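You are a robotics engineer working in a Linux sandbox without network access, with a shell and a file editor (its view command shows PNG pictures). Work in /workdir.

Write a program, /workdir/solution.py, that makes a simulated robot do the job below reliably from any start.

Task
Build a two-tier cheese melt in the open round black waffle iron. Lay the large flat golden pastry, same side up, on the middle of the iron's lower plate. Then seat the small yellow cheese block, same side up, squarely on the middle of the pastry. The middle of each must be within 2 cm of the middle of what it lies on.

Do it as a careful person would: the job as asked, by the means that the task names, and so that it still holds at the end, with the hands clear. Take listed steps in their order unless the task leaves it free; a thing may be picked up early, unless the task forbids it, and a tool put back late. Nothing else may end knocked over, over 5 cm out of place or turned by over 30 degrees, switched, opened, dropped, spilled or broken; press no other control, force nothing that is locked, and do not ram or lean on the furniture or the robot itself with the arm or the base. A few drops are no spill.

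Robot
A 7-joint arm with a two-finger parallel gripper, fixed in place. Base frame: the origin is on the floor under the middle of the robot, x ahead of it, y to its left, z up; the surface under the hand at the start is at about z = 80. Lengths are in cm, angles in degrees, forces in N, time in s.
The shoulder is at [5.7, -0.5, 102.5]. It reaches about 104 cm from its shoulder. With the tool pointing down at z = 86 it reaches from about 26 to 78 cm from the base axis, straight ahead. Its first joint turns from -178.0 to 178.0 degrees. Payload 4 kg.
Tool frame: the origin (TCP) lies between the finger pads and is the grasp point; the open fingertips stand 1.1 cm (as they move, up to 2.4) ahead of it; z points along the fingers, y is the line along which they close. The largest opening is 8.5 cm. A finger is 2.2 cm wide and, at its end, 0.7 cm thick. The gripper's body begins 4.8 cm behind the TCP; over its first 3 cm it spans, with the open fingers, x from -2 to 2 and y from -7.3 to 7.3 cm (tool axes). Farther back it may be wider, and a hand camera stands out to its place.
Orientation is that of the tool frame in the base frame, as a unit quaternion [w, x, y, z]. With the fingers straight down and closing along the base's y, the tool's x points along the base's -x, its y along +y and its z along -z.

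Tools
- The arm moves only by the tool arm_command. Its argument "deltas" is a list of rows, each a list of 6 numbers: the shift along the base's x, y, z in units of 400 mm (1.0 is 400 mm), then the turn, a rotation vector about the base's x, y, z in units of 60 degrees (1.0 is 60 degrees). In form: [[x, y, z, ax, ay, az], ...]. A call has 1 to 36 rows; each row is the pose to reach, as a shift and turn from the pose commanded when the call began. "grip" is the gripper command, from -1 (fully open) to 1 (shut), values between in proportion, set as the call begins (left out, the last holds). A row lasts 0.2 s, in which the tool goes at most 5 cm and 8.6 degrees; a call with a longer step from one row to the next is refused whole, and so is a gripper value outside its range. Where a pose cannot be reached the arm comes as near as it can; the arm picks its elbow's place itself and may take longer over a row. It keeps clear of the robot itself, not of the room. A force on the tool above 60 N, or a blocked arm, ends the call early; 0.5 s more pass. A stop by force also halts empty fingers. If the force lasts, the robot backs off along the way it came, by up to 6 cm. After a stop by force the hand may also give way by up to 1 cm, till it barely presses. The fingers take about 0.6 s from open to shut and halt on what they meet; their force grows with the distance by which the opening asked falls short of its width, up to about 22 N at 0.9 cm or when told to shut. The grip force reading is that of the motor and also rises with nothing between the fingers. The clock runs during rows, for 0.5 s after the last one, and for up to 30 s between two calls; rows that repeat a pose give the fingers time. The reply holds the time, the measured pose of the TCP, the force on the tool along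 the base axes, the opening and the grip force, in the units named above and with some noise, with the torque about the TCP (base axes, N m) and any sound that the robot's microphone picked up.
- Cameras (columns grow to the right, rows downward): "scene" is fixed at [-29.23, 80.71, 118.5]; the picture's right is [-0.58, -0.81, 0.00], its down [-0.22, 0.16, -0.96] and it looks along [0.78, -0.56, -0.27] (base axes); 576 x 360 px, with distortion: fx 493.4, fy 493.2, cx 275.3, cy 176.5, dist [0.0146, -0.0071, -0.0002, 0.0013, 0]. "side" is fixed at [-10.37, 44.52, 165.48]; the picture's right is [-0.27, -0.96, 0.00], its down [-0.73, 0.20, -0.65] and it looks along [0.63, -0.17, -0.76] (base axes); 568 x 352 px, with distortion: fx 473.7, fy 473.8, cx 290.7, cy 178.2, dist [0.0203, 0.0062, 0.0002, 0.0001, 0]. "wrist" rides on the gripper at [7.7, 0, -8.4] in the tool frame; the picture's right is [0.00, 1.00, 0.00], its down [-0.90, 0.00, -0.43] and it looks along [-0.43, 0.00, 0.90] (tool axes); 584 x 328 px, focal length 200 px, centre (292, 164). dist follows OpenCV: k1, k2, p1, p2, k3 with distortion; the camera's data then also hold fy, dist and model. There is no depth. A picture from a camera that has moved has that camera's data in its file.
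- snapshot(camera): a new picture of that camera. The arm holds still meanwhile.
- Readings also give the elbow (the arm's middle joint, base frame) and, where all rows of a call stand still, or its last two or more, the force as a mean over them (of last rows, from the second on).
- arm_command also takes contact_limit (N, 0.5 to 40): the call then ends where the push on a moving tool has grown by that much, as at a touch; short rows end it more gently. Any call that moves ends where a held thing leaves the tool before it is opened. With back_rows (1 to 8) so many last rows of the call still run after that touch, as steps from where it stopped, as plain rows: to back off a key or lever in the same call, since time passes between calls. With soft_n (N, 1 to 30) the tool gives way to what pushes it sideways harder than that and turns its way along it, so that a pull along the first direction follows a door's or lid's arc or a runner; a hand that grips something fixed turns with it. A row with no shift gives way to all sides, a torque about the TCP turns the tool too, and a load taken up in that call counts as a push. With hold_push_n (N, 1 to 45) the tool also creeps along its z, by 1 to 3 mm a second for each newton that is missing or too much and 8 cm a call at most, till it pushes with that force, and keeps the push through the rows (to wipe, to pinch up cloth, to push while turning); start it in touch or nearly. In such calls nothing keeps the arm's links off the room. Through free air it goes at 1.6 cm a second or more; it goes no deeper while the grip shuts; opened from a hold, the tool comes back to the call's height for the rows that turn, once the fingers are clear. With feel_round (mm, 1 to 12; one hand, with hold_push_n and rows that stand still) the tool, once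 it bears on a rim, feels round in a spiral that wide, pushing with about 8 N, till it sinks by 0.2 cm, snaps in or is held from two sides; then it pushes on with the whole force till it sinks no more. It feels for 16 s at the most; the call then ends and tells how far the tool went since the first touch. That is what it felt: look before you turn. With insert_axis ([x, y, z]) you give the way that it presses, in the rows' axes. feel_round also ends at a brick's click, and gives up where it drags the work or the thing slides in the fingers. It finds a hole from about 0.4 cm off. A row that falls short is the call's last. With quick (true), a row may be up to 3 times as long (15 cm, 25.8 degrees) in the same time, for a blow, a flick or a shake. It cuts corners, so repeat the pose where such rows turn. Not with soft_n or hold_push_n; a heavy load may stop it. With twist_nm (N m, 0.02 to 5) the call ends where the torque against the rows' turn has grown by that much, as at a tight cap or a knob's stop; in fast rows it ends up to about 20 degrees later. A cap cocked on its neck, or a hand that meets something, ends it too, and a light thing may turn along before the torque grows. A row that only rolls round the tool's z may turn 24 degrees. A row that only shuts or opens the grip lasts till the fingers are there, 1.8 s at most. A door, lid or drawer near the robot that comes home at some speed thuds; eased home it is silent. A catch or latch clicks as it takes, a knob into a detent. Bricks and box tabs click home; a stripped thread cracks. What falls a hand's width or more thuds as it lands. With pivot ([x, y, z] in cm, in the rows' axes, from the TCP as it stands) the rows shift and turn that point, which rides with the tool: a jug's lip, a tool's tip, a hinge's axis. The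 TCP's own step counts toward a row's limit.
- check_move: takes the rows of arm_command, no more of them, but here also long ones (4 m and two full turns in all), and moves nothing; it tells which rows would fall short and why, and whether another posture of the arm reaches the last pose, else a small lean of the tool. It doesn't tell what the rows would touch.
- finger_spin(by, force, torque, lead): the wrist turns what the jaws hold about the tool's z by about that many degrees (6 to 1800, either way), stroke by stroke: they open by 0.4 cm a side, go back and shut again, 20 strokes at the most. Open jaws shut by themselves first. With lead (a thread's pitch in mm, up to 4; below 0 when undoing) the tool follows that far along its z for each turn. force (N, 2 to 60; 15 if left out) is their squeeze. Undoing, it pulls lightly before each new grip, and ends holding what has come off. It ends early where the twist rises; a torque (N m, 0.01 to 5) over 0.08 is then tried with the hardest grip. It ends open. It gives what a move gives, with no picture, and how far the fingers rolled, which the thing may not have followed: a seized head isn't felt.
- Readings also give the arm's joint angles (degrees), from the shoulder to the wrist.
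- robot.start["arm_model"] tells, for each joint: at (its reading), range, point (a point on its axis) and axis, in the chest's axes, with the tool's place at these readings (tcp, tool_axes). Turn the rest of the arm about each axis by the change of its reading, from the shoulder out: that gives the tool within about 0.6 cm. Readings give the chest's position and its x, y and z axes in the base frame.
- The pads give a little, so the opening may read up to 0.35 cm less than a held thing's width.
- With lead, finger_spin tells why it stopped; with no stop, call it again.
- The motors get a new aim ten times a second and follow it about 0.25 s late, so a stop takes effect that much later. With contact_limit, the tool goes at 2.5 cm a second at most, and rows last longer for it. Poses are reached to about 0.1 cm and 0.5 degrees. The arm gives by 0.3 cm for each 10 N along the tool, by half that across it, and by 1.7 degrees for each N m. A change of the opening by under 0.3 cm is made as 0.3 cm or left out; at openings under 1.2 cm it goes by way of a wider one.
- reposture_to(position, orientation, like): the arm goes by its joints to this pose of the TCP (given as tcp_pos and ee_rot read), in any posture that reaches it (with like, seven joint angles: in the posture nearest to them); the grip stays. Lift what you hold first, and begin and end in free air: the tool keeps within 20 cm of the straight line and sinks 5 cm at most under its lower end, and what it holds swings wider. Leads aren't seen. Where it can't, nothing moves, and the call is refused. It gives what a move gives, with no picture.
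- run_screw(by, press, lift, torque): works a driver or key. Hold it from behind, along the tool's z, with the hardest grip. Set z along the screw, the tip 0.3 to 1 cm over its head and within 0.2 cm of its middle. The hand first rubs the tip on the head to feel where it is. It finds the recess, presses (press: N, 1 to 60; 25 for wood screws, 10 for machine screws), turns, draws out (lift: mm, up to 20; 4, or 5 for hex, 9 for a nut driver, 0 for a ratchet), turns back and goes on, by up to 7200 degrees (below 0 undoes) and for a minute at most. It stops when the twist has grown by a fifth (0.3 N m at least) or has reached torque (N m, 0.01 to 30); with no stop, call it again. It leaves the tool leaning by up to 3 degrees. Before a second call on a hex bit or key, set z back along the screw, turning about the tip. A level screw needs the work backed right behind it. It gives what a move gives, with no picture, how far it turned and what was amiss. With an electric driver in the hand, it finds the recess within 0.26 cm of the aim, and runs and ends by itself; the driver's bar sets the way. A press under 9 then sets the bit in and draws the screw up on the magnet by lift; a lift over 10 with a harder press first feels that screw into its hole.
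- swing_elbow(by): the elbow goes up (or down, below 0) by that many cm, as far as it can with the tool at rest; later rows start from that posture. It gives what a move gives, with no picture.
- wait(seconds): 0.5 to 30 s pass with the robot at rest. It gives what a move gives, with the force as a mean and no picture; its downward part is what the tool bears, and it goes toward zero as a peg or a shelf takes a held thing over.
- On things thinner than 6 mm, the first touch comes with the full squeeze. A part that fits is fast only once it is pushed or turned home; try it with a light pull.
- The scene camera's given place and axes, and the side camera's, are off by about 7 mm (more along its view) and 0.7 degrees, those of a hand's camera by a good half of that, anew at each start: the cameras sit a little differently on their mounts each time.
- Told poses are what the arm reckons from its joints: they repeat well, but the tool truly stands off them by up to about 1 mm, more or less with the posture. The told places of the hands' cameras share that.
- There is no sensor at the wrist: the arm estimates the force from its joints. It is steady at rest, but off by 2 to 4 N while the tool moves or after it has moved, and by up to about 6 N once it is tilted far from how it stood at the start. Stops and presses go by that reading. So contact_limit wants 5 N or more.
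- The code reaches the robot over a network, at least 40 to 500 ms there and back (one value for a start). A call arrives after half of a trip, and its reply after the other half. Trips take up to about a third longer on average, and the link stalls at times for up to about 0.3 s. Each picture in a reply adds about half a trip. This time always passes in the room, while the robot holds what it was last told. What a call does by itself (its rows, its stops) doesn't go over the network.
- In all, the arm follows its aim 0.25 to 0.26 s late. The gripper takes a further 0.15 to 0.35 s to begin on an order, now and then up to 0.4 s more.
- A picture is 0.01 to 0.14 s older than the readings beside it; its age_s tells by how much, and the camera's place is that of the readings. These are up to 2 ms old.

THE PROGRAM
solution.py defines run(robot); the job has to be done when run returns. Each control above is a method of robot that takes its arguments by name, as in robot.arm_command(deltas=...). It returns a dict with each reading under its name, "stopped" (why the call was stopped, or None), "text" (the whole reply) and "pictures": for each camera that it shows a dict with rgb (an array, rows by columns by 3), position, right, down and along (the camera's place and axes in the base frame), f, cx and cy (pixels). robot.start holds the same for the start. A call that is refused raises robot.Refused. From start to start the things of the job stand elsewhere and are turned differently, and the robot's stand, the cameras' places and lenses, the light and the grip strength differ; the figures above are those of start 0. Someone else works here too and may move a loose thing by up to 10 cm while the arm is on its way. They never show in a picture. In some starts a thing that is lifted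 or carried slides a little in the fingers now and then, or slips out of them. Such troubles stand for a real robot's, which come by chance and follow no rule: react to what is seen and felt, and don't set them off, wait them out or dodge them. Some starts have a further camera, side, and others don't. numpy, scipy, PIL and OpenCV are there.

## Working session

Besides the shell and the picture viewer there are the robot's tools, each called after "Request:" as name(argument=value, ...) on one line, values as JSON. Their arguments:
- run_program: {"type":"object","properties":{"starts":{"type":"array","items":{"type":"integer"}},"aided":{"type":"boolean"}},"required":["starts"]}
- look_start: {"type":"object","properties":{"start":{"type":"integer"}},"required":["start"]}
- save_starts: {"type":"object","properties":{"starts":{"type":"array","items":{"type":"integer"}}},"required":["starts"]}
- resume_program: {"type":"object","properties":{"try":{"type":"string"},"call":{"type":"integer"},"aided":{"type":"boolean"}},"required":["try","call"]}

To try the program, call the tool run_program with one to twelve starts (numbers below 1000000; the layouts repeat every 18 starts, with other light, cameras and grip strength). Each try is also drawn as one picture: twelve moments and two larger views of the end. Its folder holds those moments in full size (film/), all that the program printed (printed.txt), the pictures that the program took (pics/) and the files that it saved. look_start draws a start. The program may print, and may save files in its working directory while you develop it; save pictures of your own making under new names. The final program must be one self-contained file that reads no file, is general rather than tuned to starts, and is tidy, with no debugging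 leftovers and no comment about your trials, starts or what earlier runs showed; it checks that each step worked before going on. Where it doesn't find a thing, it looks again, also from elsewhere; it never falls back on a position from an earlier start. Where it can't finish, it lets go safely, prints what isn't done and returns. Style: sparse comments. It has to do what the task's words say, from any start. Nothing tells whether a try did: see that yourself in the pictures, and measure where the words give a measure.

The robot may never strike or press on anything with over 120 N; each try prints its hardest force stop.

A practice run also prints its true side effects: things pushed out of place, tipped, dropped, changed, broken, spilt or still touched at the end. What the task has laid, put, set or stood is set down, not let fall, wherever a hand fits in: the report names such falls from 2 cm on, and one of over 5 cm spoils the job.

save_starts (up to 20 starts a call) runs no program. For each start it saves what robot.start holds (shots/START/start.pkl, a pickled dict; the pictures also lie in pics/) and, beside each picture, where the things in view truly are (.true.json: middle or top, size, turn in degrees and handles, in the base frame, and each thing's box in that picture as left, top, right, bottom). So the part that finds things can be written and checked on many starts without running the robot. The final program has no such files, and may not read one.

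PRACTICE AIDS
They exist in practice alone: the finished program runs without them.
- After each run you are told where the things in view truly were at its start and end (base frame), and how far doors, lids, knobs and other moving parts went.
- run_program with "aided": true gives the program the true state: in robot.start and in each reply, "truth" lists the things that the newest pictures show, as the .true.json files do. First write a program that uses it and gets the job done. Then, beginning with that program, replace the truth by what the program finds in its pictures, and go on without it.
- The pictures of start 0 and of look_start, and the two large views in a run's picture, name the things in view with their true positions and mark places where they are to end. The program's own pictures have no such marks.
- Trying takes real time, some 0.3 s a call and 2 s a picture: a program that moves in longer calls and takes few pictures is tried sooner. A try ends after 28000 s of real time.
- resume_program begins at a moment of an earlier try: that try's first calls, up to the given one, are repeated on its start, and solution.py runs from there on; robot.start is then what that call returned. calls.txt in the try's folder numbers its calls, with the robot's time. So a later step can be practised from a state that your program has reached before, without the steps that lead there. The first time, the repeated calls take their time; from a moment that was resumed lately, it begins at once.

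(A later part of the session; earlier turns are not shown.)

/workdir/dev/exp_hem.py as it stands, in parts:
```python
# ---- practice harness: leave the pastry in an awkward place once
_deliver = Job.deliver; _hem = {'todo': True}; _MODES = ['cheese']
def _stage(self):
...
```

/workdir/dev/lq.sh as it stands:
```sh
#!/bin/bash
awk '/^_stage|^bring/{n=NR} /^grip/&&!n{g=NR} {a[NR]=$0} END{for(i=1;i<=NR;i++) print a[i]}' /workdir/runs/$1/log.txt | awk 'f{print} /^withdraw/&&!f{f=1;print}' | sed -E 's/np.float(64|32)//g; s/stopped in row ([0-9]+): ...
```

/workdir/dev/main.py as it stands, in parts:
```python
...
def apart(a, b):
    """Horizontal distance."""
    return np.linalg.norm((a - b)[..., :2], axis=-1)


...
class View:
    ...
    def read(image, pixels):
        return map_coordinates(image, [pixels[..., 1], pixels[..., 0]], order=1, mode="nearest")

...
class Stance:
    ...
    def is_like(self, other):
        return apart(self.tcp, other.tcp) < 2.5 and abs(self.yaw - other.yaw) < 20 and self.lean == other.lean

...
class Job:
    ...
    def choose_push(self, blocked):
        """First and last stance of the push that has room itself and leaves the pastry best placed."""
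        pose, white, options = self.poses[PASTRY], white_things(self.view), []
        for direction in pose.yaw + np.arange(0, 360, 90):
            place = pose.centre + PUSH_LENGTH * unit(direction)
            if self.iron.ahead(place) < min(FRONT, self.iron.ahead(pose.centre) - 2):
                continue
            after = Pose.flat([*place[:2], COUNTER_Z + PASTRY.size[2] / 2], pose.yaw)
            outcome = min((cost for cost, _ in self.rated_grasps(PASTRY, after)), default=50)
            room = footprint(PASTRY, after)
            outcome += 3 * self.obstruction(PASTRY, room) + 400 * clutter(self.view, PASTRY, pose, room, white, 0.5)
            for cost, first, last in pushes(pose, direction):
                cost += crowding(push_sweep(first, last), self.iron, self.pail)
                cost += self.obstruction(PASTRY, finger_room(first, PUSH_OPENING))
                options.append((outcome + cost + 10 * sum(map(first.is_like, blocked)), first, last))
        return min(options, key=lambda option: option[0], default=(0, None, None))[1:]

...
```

```bash
cd /workdir && bash dev/lq.sh 067_start7054 1 150 | cut -c1-130
```

```text
withdraw 55.2 [44.4, 19.2, 99.1] F [0.1, 2.5, -0.7] o 8.5 0.0  
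#11    spot pastry [44.5 20.3 83.3] yaw 137.2 tilt 49 fit 0.7
travel 57.3 [44.6, 20.3, 99.0] F [0.2, 1.7, -0.2] o 8.5 0.0  
#12    spot pastry [44.3 20.2 83.8] yaw 140.2 tilt 50 fit 0.7
    choose_push (([49.6, 15.8, 83.2 ]), yaw=(-219.7), lean=0), ([43.1, 21.2, 83.2 ]), yaw=(-219.7), lean=0))
grip 59.8 [44.5, 20.3, 99.0] F [0.2, 1.5, -0.2] o 3.0 0.2  
travel 65.2 [41.4, 17.3, 94.1] F [0.3, -0.2, 0.5] o 3.0 0.1  
travel 68.4 [49.6, 15.8, 94.2] F [-1.0, 1.0, 0.1] o 3.0 0.1  
#13push_clear 71.0 [49.6, 15.8, 91.5] F [-0.3, 0.2, -0.1] o 3.0 0.1 TOUCH9
push_clear 72.2 [49.6, 15.8, 91.5] F [-0.1, -0.2, 0.9] o 3.0 0.1 TOUCH3
push_clear 74.0 [49.6, 15.9, 102.5] F [0.4, 1.9, -0.1] o 3.0 0.1  
travel 79.4 [41.5, 18.7, 98.9] F [0.0, 0.0, -0.7] o 3.0 0.1  
travel 82.4 [44.4, 20.2, 98.9] F [0.0, 0.8, -1.2] o 3.0 0.1  
#14    spot pastry [44.4 20.2 83.5 ] yaw 139.6 tilt 49 fit 0.7
travel 83.6 [44.4, 20.1, 99.0] F [0.5, 2.2, -1.9] o 3.0 0.1  
#15    spot pastry [44.4 20.2 83.5 ] yaw 139.5 tilt 49 fit 0.7
    choose_push (([49.7, 15.7, 83.2 ]), yaw=(-40.5), lean=0), ([43.3, 21.1, 83.2 ]), yaw=(-40.5), lean=0))
grip 85.3 [44.4, 20.1, 99.0] F [0.5, 2.3, -1.9] o 3.0 0.1  
travel 87.1 [49.7, 15.7, 94.1] F [1.0, 0.6, -1.4] o 3.0 0.1  
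#16push_clear 89.7 [49.6, 15.7, 91.5] F [-0.7, 1.2, 0.5] o 3.0 0.3 TOUCH9
push_clear 91.0 [49.6, 15.7, 91.5] F [-0.8, 1.6, -0.1] o 3.0 0.0 TOUCH3
push_clear 92.9 [49.7, 15.7, 102.5] F [-0.5, 1.5, -1.3] o 3.0 0.0  
travel 94.7 [44.3, 20.2, 99.0] F [0.3, 1.7, -0.5] o 3.0 0.0  
#17    spot pastry None
    spot pastry None
travel 98.1 [33.1, 34.9, 115.9] F [0.8, 0.7, -1.0] o 3.0 0.0  
#18    spot pastry [43.7 19.5 83.5] yaw 147.6 tilt 0 fit 0.7
travel 100.5 [43.7, 19.5, 99.0] F [0.2, 1.9, 0.2] o 3.0 0.0  
#19    spot pastry [44.3 20.1 83.6] yaw 140.8 tilt 50 fit 0.7
    choose_push (([50.4, 15.2, 83.4]), yaw=(-39.1), lean=30), ([43.9, 20.5, 83.4]), yaw=(-39.1), lean=30))
grip 103.0 [43.6, 19.5, 99.0] F [0.9, 2.6, -0.6] o 3.0 0.1  
travel 106.4 [54.6, 11.7, 92.9] F [0.9, 0.4, -0.3] o 3.0 0.1  
#20push_clear 108.4 [54.1, 12.2, 91.8] F [1.1, 0.4, -0.2] o 3.0 0.1 TOUCH6
push_clear 109.7 [54.1, 12.2, 91.8] F [1.4, -0.4, 0.5] o 3.0 0.2 TOUCH4
push_clear 111.5 [58.3, 8.7, 101.3] F [1.2, 1.0, -0.4] o 3.0 0.1  
travel 114.9 [48.1, 17.1, 99.0] F [0.3, 0.6, -1.6] o 3.0 0.1  
#21    spot pastry [44.2 21.2  83.6] yaw 125.3 tilt 80 fit 0.7
travel 116.2 [44.2, 21.2, 98.9] F [0.0, 2.3, -1.0] o 3.0 0.1  
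#22    spot pastry [44.3 20.2 83.8] yaw 140.9 tilt 50 fit 0.7
    choose_push (([50.7 , 15.1, 83.4]), yaw=(-219.0), lean=30), ([44.1, 20.4 , 83.4]), yaw=(-219.0), lean=30))
grip 117.9 [44.2, 21.2, 98.9] F [0.0, 1.8, -1.0] o 3.0 0.0  
travel 123.5 [41.4, 19.5, 94.0] F [-0.4, 1.3, -0.3] o 3.0 0.1  
travel 126.5 [46.4, 18.4, 92.9] F [-0.6, 2.6, -0.5] o 3.0 0.1  
#23push_clear 128.9 [47.4, 17.7, 90.8] F [-1.7, 3.2, 0.8] o 3.0 0.4 TOUCH8
push_clear 130.1 [47.4, 17.7, 90.8] F [-0.8, 2.5, -0.3] o 3.0 0.0 TOUCH3
push_clear 131.9 [43.0, 21.1, 100.3] F [-0.1, 3.1, -0.7] o 3.0 0.1  
travel 137.9 [41.2, 22.4, 98.9] F [0.2, 2.0, -0.9] o 3.0 0.1  
travel 140.3 [41.0, 22.8, 98.9] F [0.5, 0.4, -0.5] o 3.0 0.1  
#24    spot pastry [44.7 20.0 82.6] yaw 138.7 tilt 45 fit 0.7
travel 141.7 [44.7, 20.1, 99.0] F [0.6, 1.4, -0.4] o 3.0 0.1  
#25    spot pastry [43.8 21.5 82.7] yaw 111.9 tilt 83 fit 0.7
    choose_push (([45.8, 16.4, 83.2 ]), yaw=(-68.0), lean=0), ([42.7, 24.2, 83.2 ]), yaw=(-68.0), lean=0))
grip 143.4 [44.6, 20.1, 99.0] F [0.0, 2.9, 0.5] o 3.0 0.2  
travel 146.8 [45.8, 16.5, 94.1] F [-0.6, 0.9, 0.1] o 3.0 0.0  
#26push_clear 152.1 [45.9, 16.4, 86.1] F [-0.2, 0.5, 0.6] o 3.0 0.7 TOUCH23
push_clear 153.6 [45.9, 16.4, 86.0] F [1.0, 2.0, 0.0] o 3.0 0.7 TOUCH4
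push_clear 155.4 [45.8, 16.4, 97.0] F [-0.7, 1.3, -1.8] o 3.0 0.0  
travel 158.6 [43.9, 21.5, 99.0] F [-0.9, 2.4, 0.9] o 3.0 0.1  
#27    spot pastry [44.9 21.   83.1] yaw 124.5 tilt 32 fit 0.7
travel 159.7 [44.9, 20.9, 98.9] F [0.1, 1.0, -0.1] o 3.0 0.1  
#28    spot pastry [45.2 20.8 81.1 ] yaw 115.7 tilt 0 fit 0.7
    choose_push (([47.7, 15.6, 83.4]), yaw=(-64.2), lean=-30), ([44.0, 23.1, 83.4]), yaw=(-64.2), lean=-30))
grip 161.3 [44.8, 21.0, 98.9] F [0.2, 1.1, -0.1] o 3.0 0.0  
travel 164.8 [45.3, 20.4, 92.9] F [-1.1, 3.0, -2.2] o 3.0 0.1  
#29push_clear 170.4 [47.3, 16.4, 84.8] F [-0.4, 3.5, -0.6] o 3.0 0.4  
push_clear 171.8 [47.6, 16.4, 84.2] F [-0.1, 3.0, -1.5] o 3.0 0.2 TOUCH4
push_clear 173.0 [47.6, 16.4, 84.1] F [-1.8, 4.2, -1.2] o 3.0 0.1 TOUCH3
push_clear 174.8 [45.2, 21.2, 93.8] F [0.0, 2.9, -2.4] o 3.0 0.0  
travel 178.0 [45.2, 21.6, 98.9] F [0.0, 0.4, 0.0] o 3.0 0.0  
#30    spot pastry [45.4 21.4  81.1 ] yaw 125.2 tilt 0 fit 0.9
travel 179.0 [45.4, 21.3, 98.9] F [-0.3, 1.1, 0.5] o 3.0 0.1  
#31    spot pastry [45.5 21.4 81.1 ] yaw 125.3 tilt 0 fit 0.9
    choose_push (([48.8, 16.6, 83.4]), yaw=(-234.6), lean=30), ([44.  , 23.5, 83.4]), yaw=(-234.6), lean=30))
grip 180.6 [45.4, 21.3, 98.9] F [-0.3, 1.1, 0.5] o 3.0 0.1  
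travel 186.0 [41.5, 21.3, 94.0] F [-0.1, 0.7, 2.5] o 3.0 0.1  
travel 189.4 [45.7, 21.1, 92.9] F [-0.1, 3.3, -2.3] o 3.0 0.0  
#32push_clear 195.0 [47.9, 17.8, 85.4] F [-2.4, 6.0, -2.1] o 3.0 0.0 TOUCH24
push_clear 196.2 [47.9, 17.7, 85.4] F [-2.7, 4.2, -3.2] o 3.0 0.1 TOUCH3
push_clear 198.0 [44.9, 22.1, 95.1] F [-1.2, 1.9, -2.3] o 3.0 0.1  
travel 204.2 [41.5, 22.3, 98.9] F [0.4, 2.0, -0.3] o 3.0 0.2  
travel 207.4 [44.6, 22.5, 99.0] F [1.2, 0.6, -1.1] o 3.0 0.1  
#33    spot pastry [45.5 21.3 81.1 ] yaw 125.1 tilt 0 fit 0.9
    choose_grasp ([45.5, 21.3, 81.9]), yaw=(-54.8), lean=0)
travel 210.6 [45.5, 21.3, 92.9] F [0.3, 2.4, -0.5] o 3.0 0.0  
#34    spot pastry [45.3 21.2 81.1 ] yaw 120.7 tilt 0 fit 0.9
    choose_grasp ([45.3, 21.2, 81.9]), yaw=(-59.2), lean=0)
grip 213.0 [45.4, 21.3, 92.9] F [0.3, 2.4, -0.1] o 8.5 0.1  
descend 216.2 [45.3, 21.2, 86.9] F [-0.2, 1.1, -2.1] o 8.5 0.0  
#35    spot pastry [45.4 21.3 81.1] yaw 122.7 tilt 0 fit 0.8
descend 218.6 [45.4, 21.2, 84.5] F [0.4, 0.9, 1.4] o 8.5 0.4 TOUCH8
descend 219.8 [45.4, 21.2, 84.5] F [-0.3, 0.7, 1.1] o 8.5 0.1 TOUCH3
#36    spot pastry [45.4 21.3 81.1 ] yaw 124.5 tilt 0 fit 0.9
    choose_grasp ([45.4, 21.3, 81.9]), yaw=(-235.5), lean=0)
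travel 225.4 [41.5, 21.4, 93.9] F [0.4, 2.4, 0.2] o 8.5 0.2  
travel 227.6 [45.4, 21.3, 93.0] F [1.4, 0.6, 0.5] o 8.5 0.0  
#37    spot pastry [45.4 21.6 81.1 ] yaw 124.2 tilt 0 fit 0.9
    choose_grasp ([44.8, 22.4, 82.1]), yaw=(-235.7), lean=54)
travel 230.1 [44.7, 22.4, 93.2] F [-2.3, 3.8, -1.3] o 8.5 0.1  
#38    spot pastry [45.3 21.4 81.1 ] yaw 122.0 tilt 0 fit 0.9
    choose_grasp ([44.7, 22.3, 82.1]), yaw=(-237.9), lean=54)
grip 231.5 [44.7, 22.4, 93.1] F [-2.2, 4.1, -1.2] o 8.5 0.0  
descend 234.9 [44.8, 22.3, 87.1] F [-2.4, 3.6, -1.2] o 8.5 0.1  
#39    spot pastry [45.4  21.5 81.1 ] yaw 123.9 tilt 0 fit 0.8
descend 237.4 [44.8, 22.3, 84.5] F [-1.3, 3.4, -3.1] o 8.5 0.2 TOUCH8
descend 238.6 [44.8, 22.2, 84.4] F [-1.9, 4.0, -2.7] o 8.5 0.2 TOUCH3
#40    spot pastry [45.4 21.5 81.1 ] yaw 124.6 tilt 0 fit 0.9
    choose_grasp ([45.  , 22.1, 82.2]), yaw=(-235.3), lean=46)
travel 240.3 [45.0, 22.1, 93.2] F [-1.5, 3.9, -1.5] o 8.5 0.2  
#41    spot pastry [45.3 21.4 81.1 ] yaw 121.5 tilt 0 fit 0.9
    choose_grasp ([44.9, 22.1, 82.2]), yaw=(-238.5), lean=46)
grip 241.7 [45.0, 22.1, 93.1] F [-1.5, 3.8, -1.6] o 8.5 0.0  
descend 244.9 [44.9, 22.1, 87.2] F [-0.7, 4.7, -1.7] o 8.5 0.1  
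#42    spot pastry [45.4 21.4 81.1 ] yaw 124.6 tilt 0 fit 0.8
descend 247.3 [45.0, 22.0, 84.7] F [-0.6, 4.0, -2.6] o 8.5 0.2 TOUCH8
descend 248.6 [44.9, 22.0, 84.5] F [-2.2, 4.0, -0.5] o 8.5 0.0 TOUCH3
#43    spot pastry [45.4 21.4 81.1 ] yaw 124.9 tilt 0 fit 0.9
    choose_grasp ([45.1, 21.8, 82.2]), yaw=(-235.1), lean=38)
travel 250.3 [45.1, 21.8, 93.3] F [-2.0, 2.5, -1.6] o 8.5 0.2  
#44    spot pastry [45.3 21.4 81.1 ] yaw 121.1 tilt 0 fit 0.9
    choose_grasp ([45.3, 21.4, 81.9]), yaw=(-238.9), lean=0)
travel 252.3 [45.4, 21.4, 92.9] F [-0.4, 1.0, -1.4] o 8.5 0.0  
#45    spot pastry [45.4 21.6 81.1 ] yaw 123.5 tilt 0 fit 0.9
    choose_grasp ([45.1, 22.  , 82.2]), yaw=(-236.4), lean=38)
travel 254.5 [45.1, 22.0, 93.3] F [-1.3, 3.4, -1.7] o 8.5 0.1  
#46    spot pastry [45.3 21.4 81.1 ] yaw 121.2 tilt 0 fit 0.9
grip 255.9 [45.1, 22.0, 93.3] F [-1.3, 3.4, -1.7] o 8.5 0.1  
descend 259.3 [45.1, 21.8, 87.2] F [-1.9, 4.3, -0.9] o 8.5 0.1  
#47    spot pastry [45.4 21.4 81.1 ] yaw 124.6 tilt 0 fit 0.9
descend 261.7 [45.2, 21.8, 84.7] F [-0.9, 3.6, -0.4] o 8.5 0.5 TOUCH8
descend 263.0 [45.1, 21.9, 84.6] F [-1.8, 3.7, -1.0] o 8.5 0.0 TOUCH3
#48    spot pastry [45.4 21.4 81.1 ] yaw 124.8 tilt 0 fit 0.9
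    choose_grasp ([45.3, 21.5, 82.2]), yaw=(-235.1), lean=30)
travel 264.8 [45.4, 21.5, 93.2] F [-0.4, 2.3, -1.1] o 8.5 0.2  
#49    spot pastry [45.4 21.5 81.1 ] yaw 123.3 tilt 0 fit 0.8
    choose_grasp ([45.4, 21.5, 81.9]), yaw=(-236.6), lean=0)
travel 266.6 [45.4, 21.5, 92.9] F [0.5, 1.2, -0.8] o 8.5 0.0  
#50    spot pastry [45.4 21.6 81.1 ] yaw 123.7 tilt 0 fit 0.9
    choose_grasp ([45.4, 21.6, 81.9]), yaw=(-236.3), lean=0)
grip 268.1 [45.4, 21.5, 92.9] F [0.6, 1.2, -1.0] o 8.5 0.0  
descend 271.2 [45.3, 21.6, 87.0] F [0.0, 1.7, -0.6] o 8.5 0.0  
#51    spot pastry [45.4 21.5 81.1 ] yaw 124.2 tilt 0 fit 0.9
descend 273.6 [45.4, 21.4, 84.5] F [-0.1, 1.8, 1.4] o 8.5 0.1 TOUCH8
descend 274.9 [45.4, 21.5, 84.5] F [0.2, 2.5, 1.5] o 8.5 0.0 TOUCH3
#52    spot pastry [45.5 21.5  81.1 ] yaw 124.1 tilt 0 fit 0.9
    choose_grasp ([45.4, 21.6, 82.2]), yaw=(-235.8), lean=30)
travel 277.2 [45.4, 21.6, 93.2] F [-0.5, 1.6, -2.0] o 8.5 0.0  
#53    spot pastry [45.4 21.5 81.1 ] yaw 123.6 tilt 0 fit 0.8
    choose_grasp ([45.3, 21.6, 82.2]), yaw=(-236.4), lean=30)
grip 278.7 [45.4, 21.6, 93.2] F [-0.5, 1.3, -1.9] o 8.5 0.0  
descend 281.9 [45.4, 21.6, 87.2] F [-1.1, 2.2, -1.6] o 8.5 0.0  
```

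View /workdir/runs/067_start7054/film.png

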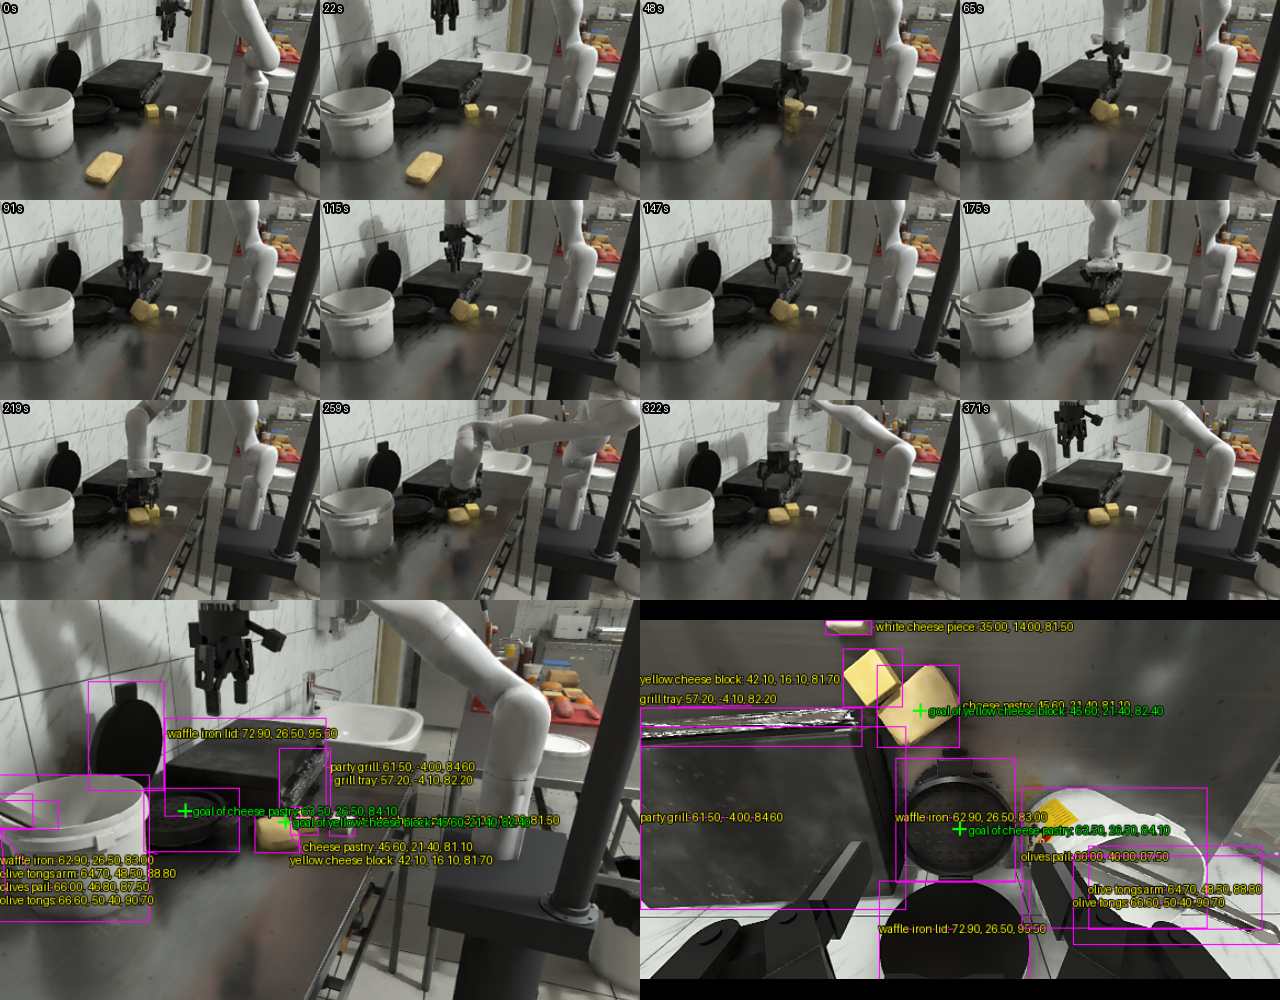

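```bash
cd /workdir && bash dev/lq.sh 067_start7038 1 170 | grep -v -E '^grip|^travel' | cut -c1-130 | head -110
```

```text
withdraw 55.8 [36.3, 17.3, 98.7] F [-1.6, -0.9, -0.5] o 8.5 0.0  
#12    spot pastry [36.3 16.8 82.6] yaw 96.1 tilt 27 fit 0.7
#13    spot pastry [36.7 17.2 82.6] yaw 83.4 tilt 0 fit 0.7
    choose_push (([35.9, 10.4, 83.2 ]), yaw=(-96.6), lean=0), ([36.9, 18.7, 83.2 ]), yaw=(-96.6), lean=0))
#14push_clear 73.0 [36.0, 10.3, 84.7] F [-0.3, 0.6, 0.3] o 2.9 0.0  
push_clear 74.7 [36.0, 10.4, 83.2] F [0.0, 1.9, 2.4] o 2.9 0.1  
push_clear 78.0 [36.4, 14.1, 83.2] F [-2.8, 0.4, 0.7] o 2.9 0.1 TOUCH11
push_clear 80.1 [36.3, 14.0, 94.2] F [1.3, 0.0, 1.8] o 2.9 0.0  
#15    spot pastry [38.1 21.0 81.1 ] yaw 74.9 tilt 0 fit 0.7
#16    spot pastry [38.0 21.0 81.1 ] yaw 75.6 tilt 0 fit 0.7
    choose_push (([36.3, 14.3, 83.2 ]), yaw=(-104.4), lean=0), ([38.4, 22.5, 83.2 ]), yaw=(-104.4), lean=0))
#17push_clear 98.8 [36.3, 14.3, 84.8] F [-0.4, -2.1, 3.5] o 2.9 0.1  
push_clear 100.8 [36.3, 14.3, 83.7] F [-0.8, 0.3, -0.1] o 2.9 0.1 TOUCH4
push_clear 102.2 [36.3, 14.4, 83.1] F [0.5, -2.7, 1.2] o 2.9 0.0  
push_clear 103.8 [36.4, 14.9, 83.2] F [-3.3, -0.9, 2.1] o 2.9 0.1 TOUCH3
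push_clear 105.9 [36.5, 14.8, 94.2] F [-1.3, -0.4, -0.4] o 2.9 0.1  
#18    spot pastry [38.6 21.9  81.1 ] yaw 69.4 tilt 0 fit 0.7
#19    spot pastry [38.0 24.8  81.1 ] yaw 158.6 tilt 0 fit 0.7
    choose_push (([43.4, 22.6, 83.4]), yaw=(-201.4), lean=30), ([35.6, 25.7, 83.4]), yaw=(-201.4), lean=30))
#20push_clear 131.1 [42.7, 22.9, 84.7] F [-0.1, 1.2, 2.5] o 2.9 0.1  
push_clear 132.8 [43.3, 22.7, 83.4] F [-0.2, 1.1, 1.2] o 2.9 0.0  
push_clear 137.9 [35.6, 25.7, 83.4] F [3.1, -0.2, -0.3] o 2.9 0.0  
push_clear 140.6 [32.0, 27.0, 90.2] F [0.2, 1.4, 0.8] o 2.9 0.0 stopped in row 6: the arm was blocked (arm near the robot's  
#21    spot pastry [30.5 22.2 81.1 ] yaw 112.2 tilt 0 fit 0.8
#22    spot pastry [30.5 22.5 81.1 ] yaw 109.4 tilt 0 fit 0.7
    choose_push (([33.4 , 14.5, 83.4]), yaw=(-70.5), lean=30), ([30.6, 22.5 , 83.4]), yaw=(-70.5), lean=30))
#23push_clear 162.6 [33.8, 13.5, 85.3] F [-0.8, 0.2, 1.4] o 2.9 0.0 TOUCH24
push_clear 164.5 [33.7, 13.7, 84.8] F [0.3, -0.1, 2.9] o 2.9 0.1 TOUCH5
push_clear 166.8 [35.5, 8.6, 94.4] F [1.2, -0.1, 1.6] o 2.9 0.1  
#24    spot pastry [30.5 22.5 81.1 ] yaw 111.9 tilt 0 fit 0.7
#25    spot pastry [30.6  22.4 81.1 ] yaw 110.5 tilt 0 fit 0.7
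    choose_push (([33.  , 16.0, 83.2 ]), yaw=(-69.4), lean=0), ([30.0, 23.9, 83.2 ]), yaw=(-69.4), lean=0))
#26push_clear 183.6 [33.0, 16.0, 85.1] F [1.4, -0.6, 4.5] o 2.9 0.1 TOUCH24
push_clear 185.1 [33.1, 16.0, 85.1] F [0.5, 1.0, 2.5] o 2.9 0.1 TOUCH3
push_clear 187.3 [32.9, 15.9, 96.1] F [1.3, -1.3, 0.3] o 2.9 0.0  
#27    spot pastry [29.7  22.1 84.5] yaw 115.4 tilt 24 fit 0.7
    choose_grasp ([29.7 , 22.1, 85.4 ]), yaw=(-64.5), lean=0)
#28    spot pastry [30.1 21.9 81.1 ] yaw 111.8 tilt 0 fit 0.8
#29    spot pastry [29.6 23.3  83.9] yaw 121.6 tilt 44 fit 0.7
    choose_push (([25.4, 20.7, 83.2 ]), yaw=(31.5), lean=0), ([32.6, 25.1, 83.2 ]), yaw=(31.5), lean=0))
#30push_clear 208.0 [25.4, 20.6, 84.6] F [0.6, 0.5, 3.1] o 2.9 0.1  
push_clear 209.7 [25.5, 20.7, 83.2] F [0.8, 1.0, 2.0] o 2.9 0.1  
push_clear 214.8 [32.6, 25.0, 83.2] F [-1.1, -0.9, 2.2] o 2.9 0.1  
push_clear 216.9 [32.6, 25.1, 94.2] F [-1.2, 0.4, 1.0] o 2.9 0.0  
#31    spot pastry [38.5 25.7 81.1 ] yaw 104.8 tilt 0 fit 0.8
#32    spot pastry [38.5 25.6 82.4] yaw 106.2 tilt 27 fit 0.8
    choose_push (([40.5, 18.9, 83.2 ]), yaw=(-73.7), lean=0), ([38.1, 27.0, 83.2 ]), yaw=(-73.7), lean=0))
#33push_clear 232.9 [40.4, 18.9, 84.6] F [0.5, 1.4, 3.6] o 2.9 0.0  
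push_clear 234.6 [40.5, 19.0, 83.2] F [0.5, 1.2, 4.2] o 2.9 0.0  
push_clear 239.7 [38.0, 27.0, 83.1] F [0.2, -1.9, 2.9] o 2.9 0.0  
push_clear 241.8 [38.1, 26.9, 94.2] F [-0.7, 1.2, 0.3] o 2.9 0.0  
#34    spot pastry [37.8 34.2 81.1 ] yaw 95.2 tilt 0 fit 0.8
    choose_grasp ([37.8, 34.2, 81.9]), yaw=(-84.8), lean=0)
#35    spot pastry [37.6 34.2 81.1 ] yaw 87.7 tilt 0 fit 0.8
    choose_grasp ([37.6, 34.2, 81.9]), yaw=(-92.3), lean=0)
descend 256.4 [37.6, 34.2, 86.9] F [0.6, -0.1, 2.7] o 8.5 0.1  
#36    spot pastry [37.5 34.2 81.1 ] yaw 89.5 tilt 0 fit 0.8
descend 260.0 [37.5, 34.2, 81.9] F [-0.6, 1.1, 3.4] o 8.5 0.2  
#37    spot pastry [37.6 34.3  81.1 ] yaw 90.3 tilt 0 fit 0.9
carry 268.7 [37.6, 34.1, 83.5] F [-1.0, 0.7, -0.6] o 6.1 1.8  
    spot_held [37.5 34.1 82.3] yaw -88.2 tilt 2 fit 0.9
carry 270.6 [37.4, 34.3, 87.3] F [1.5, -0.5, 0.4] o 6.1 2.2  
    spot_held [37.4 34.2 86.0] yaw -89.5 tilt 3 fit 0.9
carry 272.4 [36.6, 34.2, 87.4] F [2.3, -0.7, 1.1] o 6.1 1.9  
    spot_held [36.6 34.1 86.0] yaw -88.2 tilt 2 fit 0.9
carry 276.5 [36.5, 26.5, 87.5] F [-1.4, -0.3, 0.9] o 6.1 2.2  
    spot_held [36.6 26.5 86.3] yaw 0.6 tilt 4 fit 0.8
carry 278.4 [39.5, 26.4, 89.5] F [0.3, -0.1, 0.1] o 6.1 2.5  
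    spot_held [39.6 26.4 88.2] yaw 1.9 tilt 2 fit 0.9
carry 281.2 [53.6, 26.6, 89.6] F [0.0, -0.6, 0.7] o 6.1 2.4  
    spot_held [53.7 26.5 88.3] yaw 1.5 tilt 2 fit 0.9
carry 283.2 [58.4, 26.5, 89.6] F [-1.7, 0.8, 1.6] o 6.1 1.8  
    spot_held [58.4 26.5  88.5] yaw 1.5 tilt 1 fit 0.9
set_down 285.0 [58.4, 26.5, 89.6] F [-1.9, 0.6, 1.4] o 6.1 2.4  
set_down 286.9 [58.5, 26.5, 87.4] F [0.1, -0.4, 2.5] o 6.1 1.9  
set_down 289.6 [58.5, 26.5, 86.2] F [0.1, 0.4, 1.9] o 6.1 2.2  
withdraw 293.9 [58.5, 26.5, 97.2] F [-1.0, -0.5, 1.9] o 8.5 0.1  
#45    spot pastry [58.5  26.4 85.2 ] yaw -178.5 tilt 0 fit 0.9
    choose_grasp ([35.0, 22.5, 82.5 ]), yaw=(-0.5), lean=0)
#46    spot cheese block [31.7  30.1 81.7] yaw 2.4 tilt 0 fit 0.9
    choose_grasp ([31.7 , 30.1, 82.5 ]), yaw=(2.4), lean=0)
#47    spot cheese block [31.7 30.2  81.7] yaw 2.8 tilt 0 fit 0.9
    choose_grasp ([31.7, 30.2 , 82.5 ]), yaw=(2.8), lean=0)
descend 307.0 [31.7, 30.1, 87.4] F [0.0, 0.3, 1.6] o 7.0 0.0  
#48    spot cheese block [31.7 30.1 81.7] yaw -177.5 tilt 0 fit 0.9
descend 310.6 [31.7, 30.2, 82.5] F [-0.1, 0.5, 3.9] o 7.0 0.1  
#49    spot cheese block [31.7 30.1 81.7] yaw -177.9 tilt 0 fit 0.9
carry 319.8 [31.7, 30.1, 84.0] F [0.4, -0.5, -0.7] o 4.4 40.0  
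    spot_held [31.7 30.1 83.1] yaw 1.9 tilt 1 fit 0.9
carry 321.8 [31.7, 30.1, 87.8] F [2.2, 1.4, 0.3] o 4.4 39.1  
    spot_held [31.8 30.1 86.8] yaw 2.5 tilt 1 fit 0.9
carry 323.7 [36.5, 26.5, 87.8] F [-2.0, 1.4, 1.2] o 4.4 39.9  
    spot_held [36.6 26.5 86.8] yaw 2.0 tilt 1 fit 0.9
carry 325.7 [39.4, 26.5, 91.1] F [-0.2, 0.5, 0.2] o 4.4 39.0  
    spot_held [39.5 26.5 90.1] yaw 1.9 tilt 0 fit 0.9
carry 328.4 [53.6, 26.4, 91.1] F [-0.6, 0.5, 1.7] o 4.4 39.6  
    spot_held [53.6 26.3 90.1] yaw 1.3 tilt 0 fit 1.0
carry 330.4 [58.3, 26.5, 91.1] F [-0.8, -0.2, 0.3] o 4.4 39.6  
    spot_held [58.5  26.4 90.1] yaw 2.4 tilt 1 fit 0.9
set_down 332.3 [58.3, 26.5, 91.1] F [-0.8, -0.2, 0.4] o 4.4 39.7  
set_down 333.8 [58.3, 26.4, 90.1] F [0.2, 0.2, 2.0] o 4.4 39.5  
set_down 336.5 [58.4, 26.5, 88.8] F [-0.3, 0.0, 3.3] o 4.4 40.4  
withdraw 340.5 [58.3, 26.5, 99.8] F [-0.9, 2.2, 0.6] o 7.0 0.0  
#56    spot pastry [58.4 26.4 85.2 ] yaw -178.6 tilt 0 fit 0.9
    spot cheese block [58.5  26.6 87.9] yaw -176.9 tilt 0 fit 0.9
```

View /workdir/runs/067_start7038/film.png

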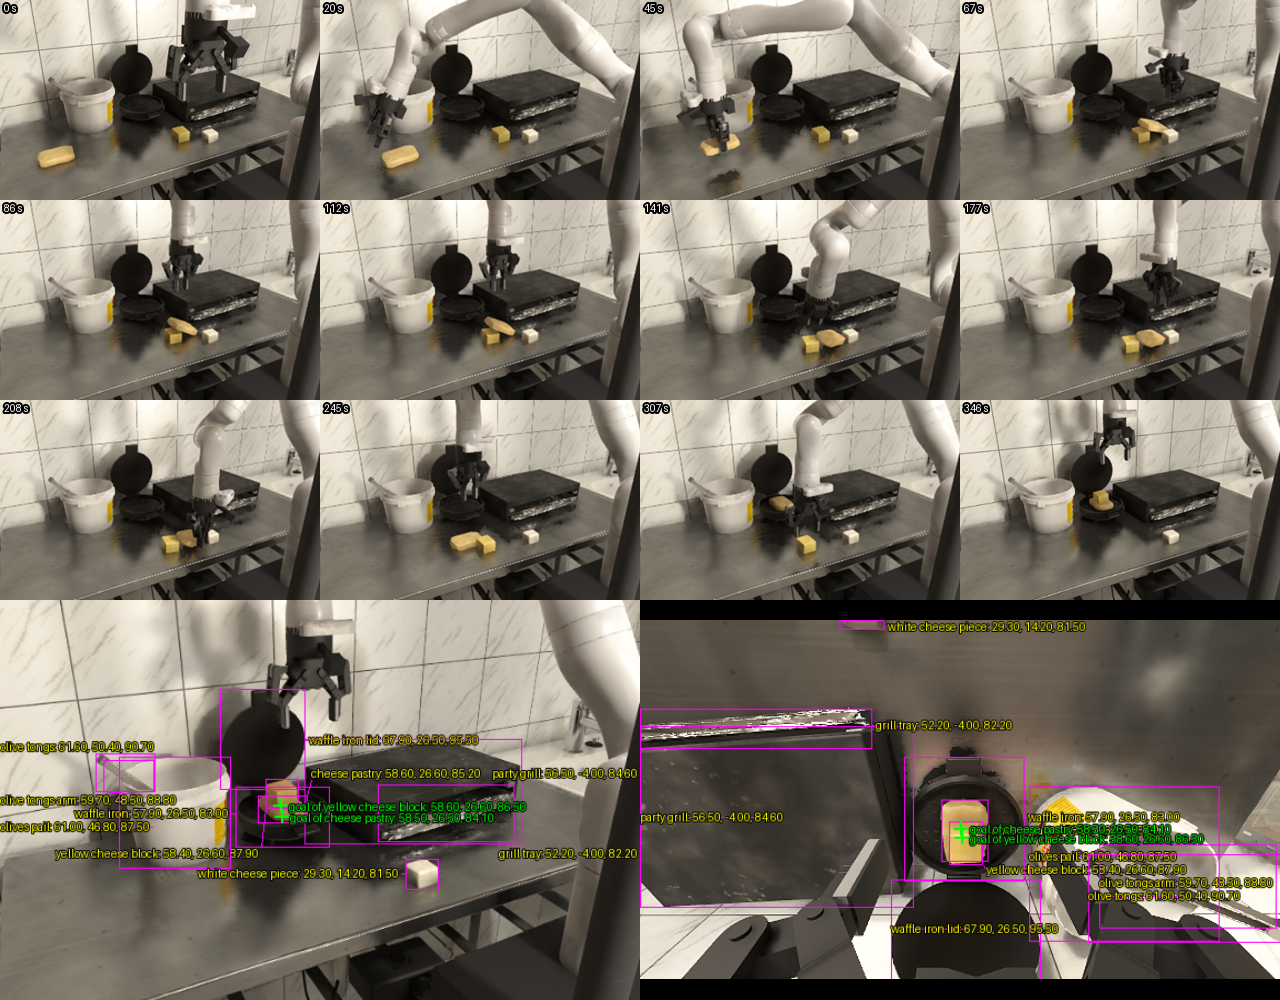

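```bash
cd /workdir/dev && python - <<'E'
s=open('main.py').read()
def rep(a,b):
    global s
    assert s.count(a)==1,a
    s=s.replace(a,b)
rep('''                options.append((outcome + cost + 10 * sum(map(first.is_like, blocked)), first, last))
''','''                cost += sum(8 * (apart(first.tcp, other.tcp) < 3) + 6 * first.is_like(other) for other in blocked)
                options.append((outcome + cost, first, last))
''')
open('main.py','w').write(s)
E
awk 'length>120' main.py; sed -i "s/_MODES = \['cheese'\]/_MODES = ['pail', 'iron']/" exp_hem.py; cd ..; cat dev/main.py dev/exp_hem.py dev/wrap.py > solution.py; grep -n _MODES solution.py | head -1
```

```text
1254:_deliver = Job.deliver; _hem = {'todo': True}; _MODES = ['pail', 'iron']
```

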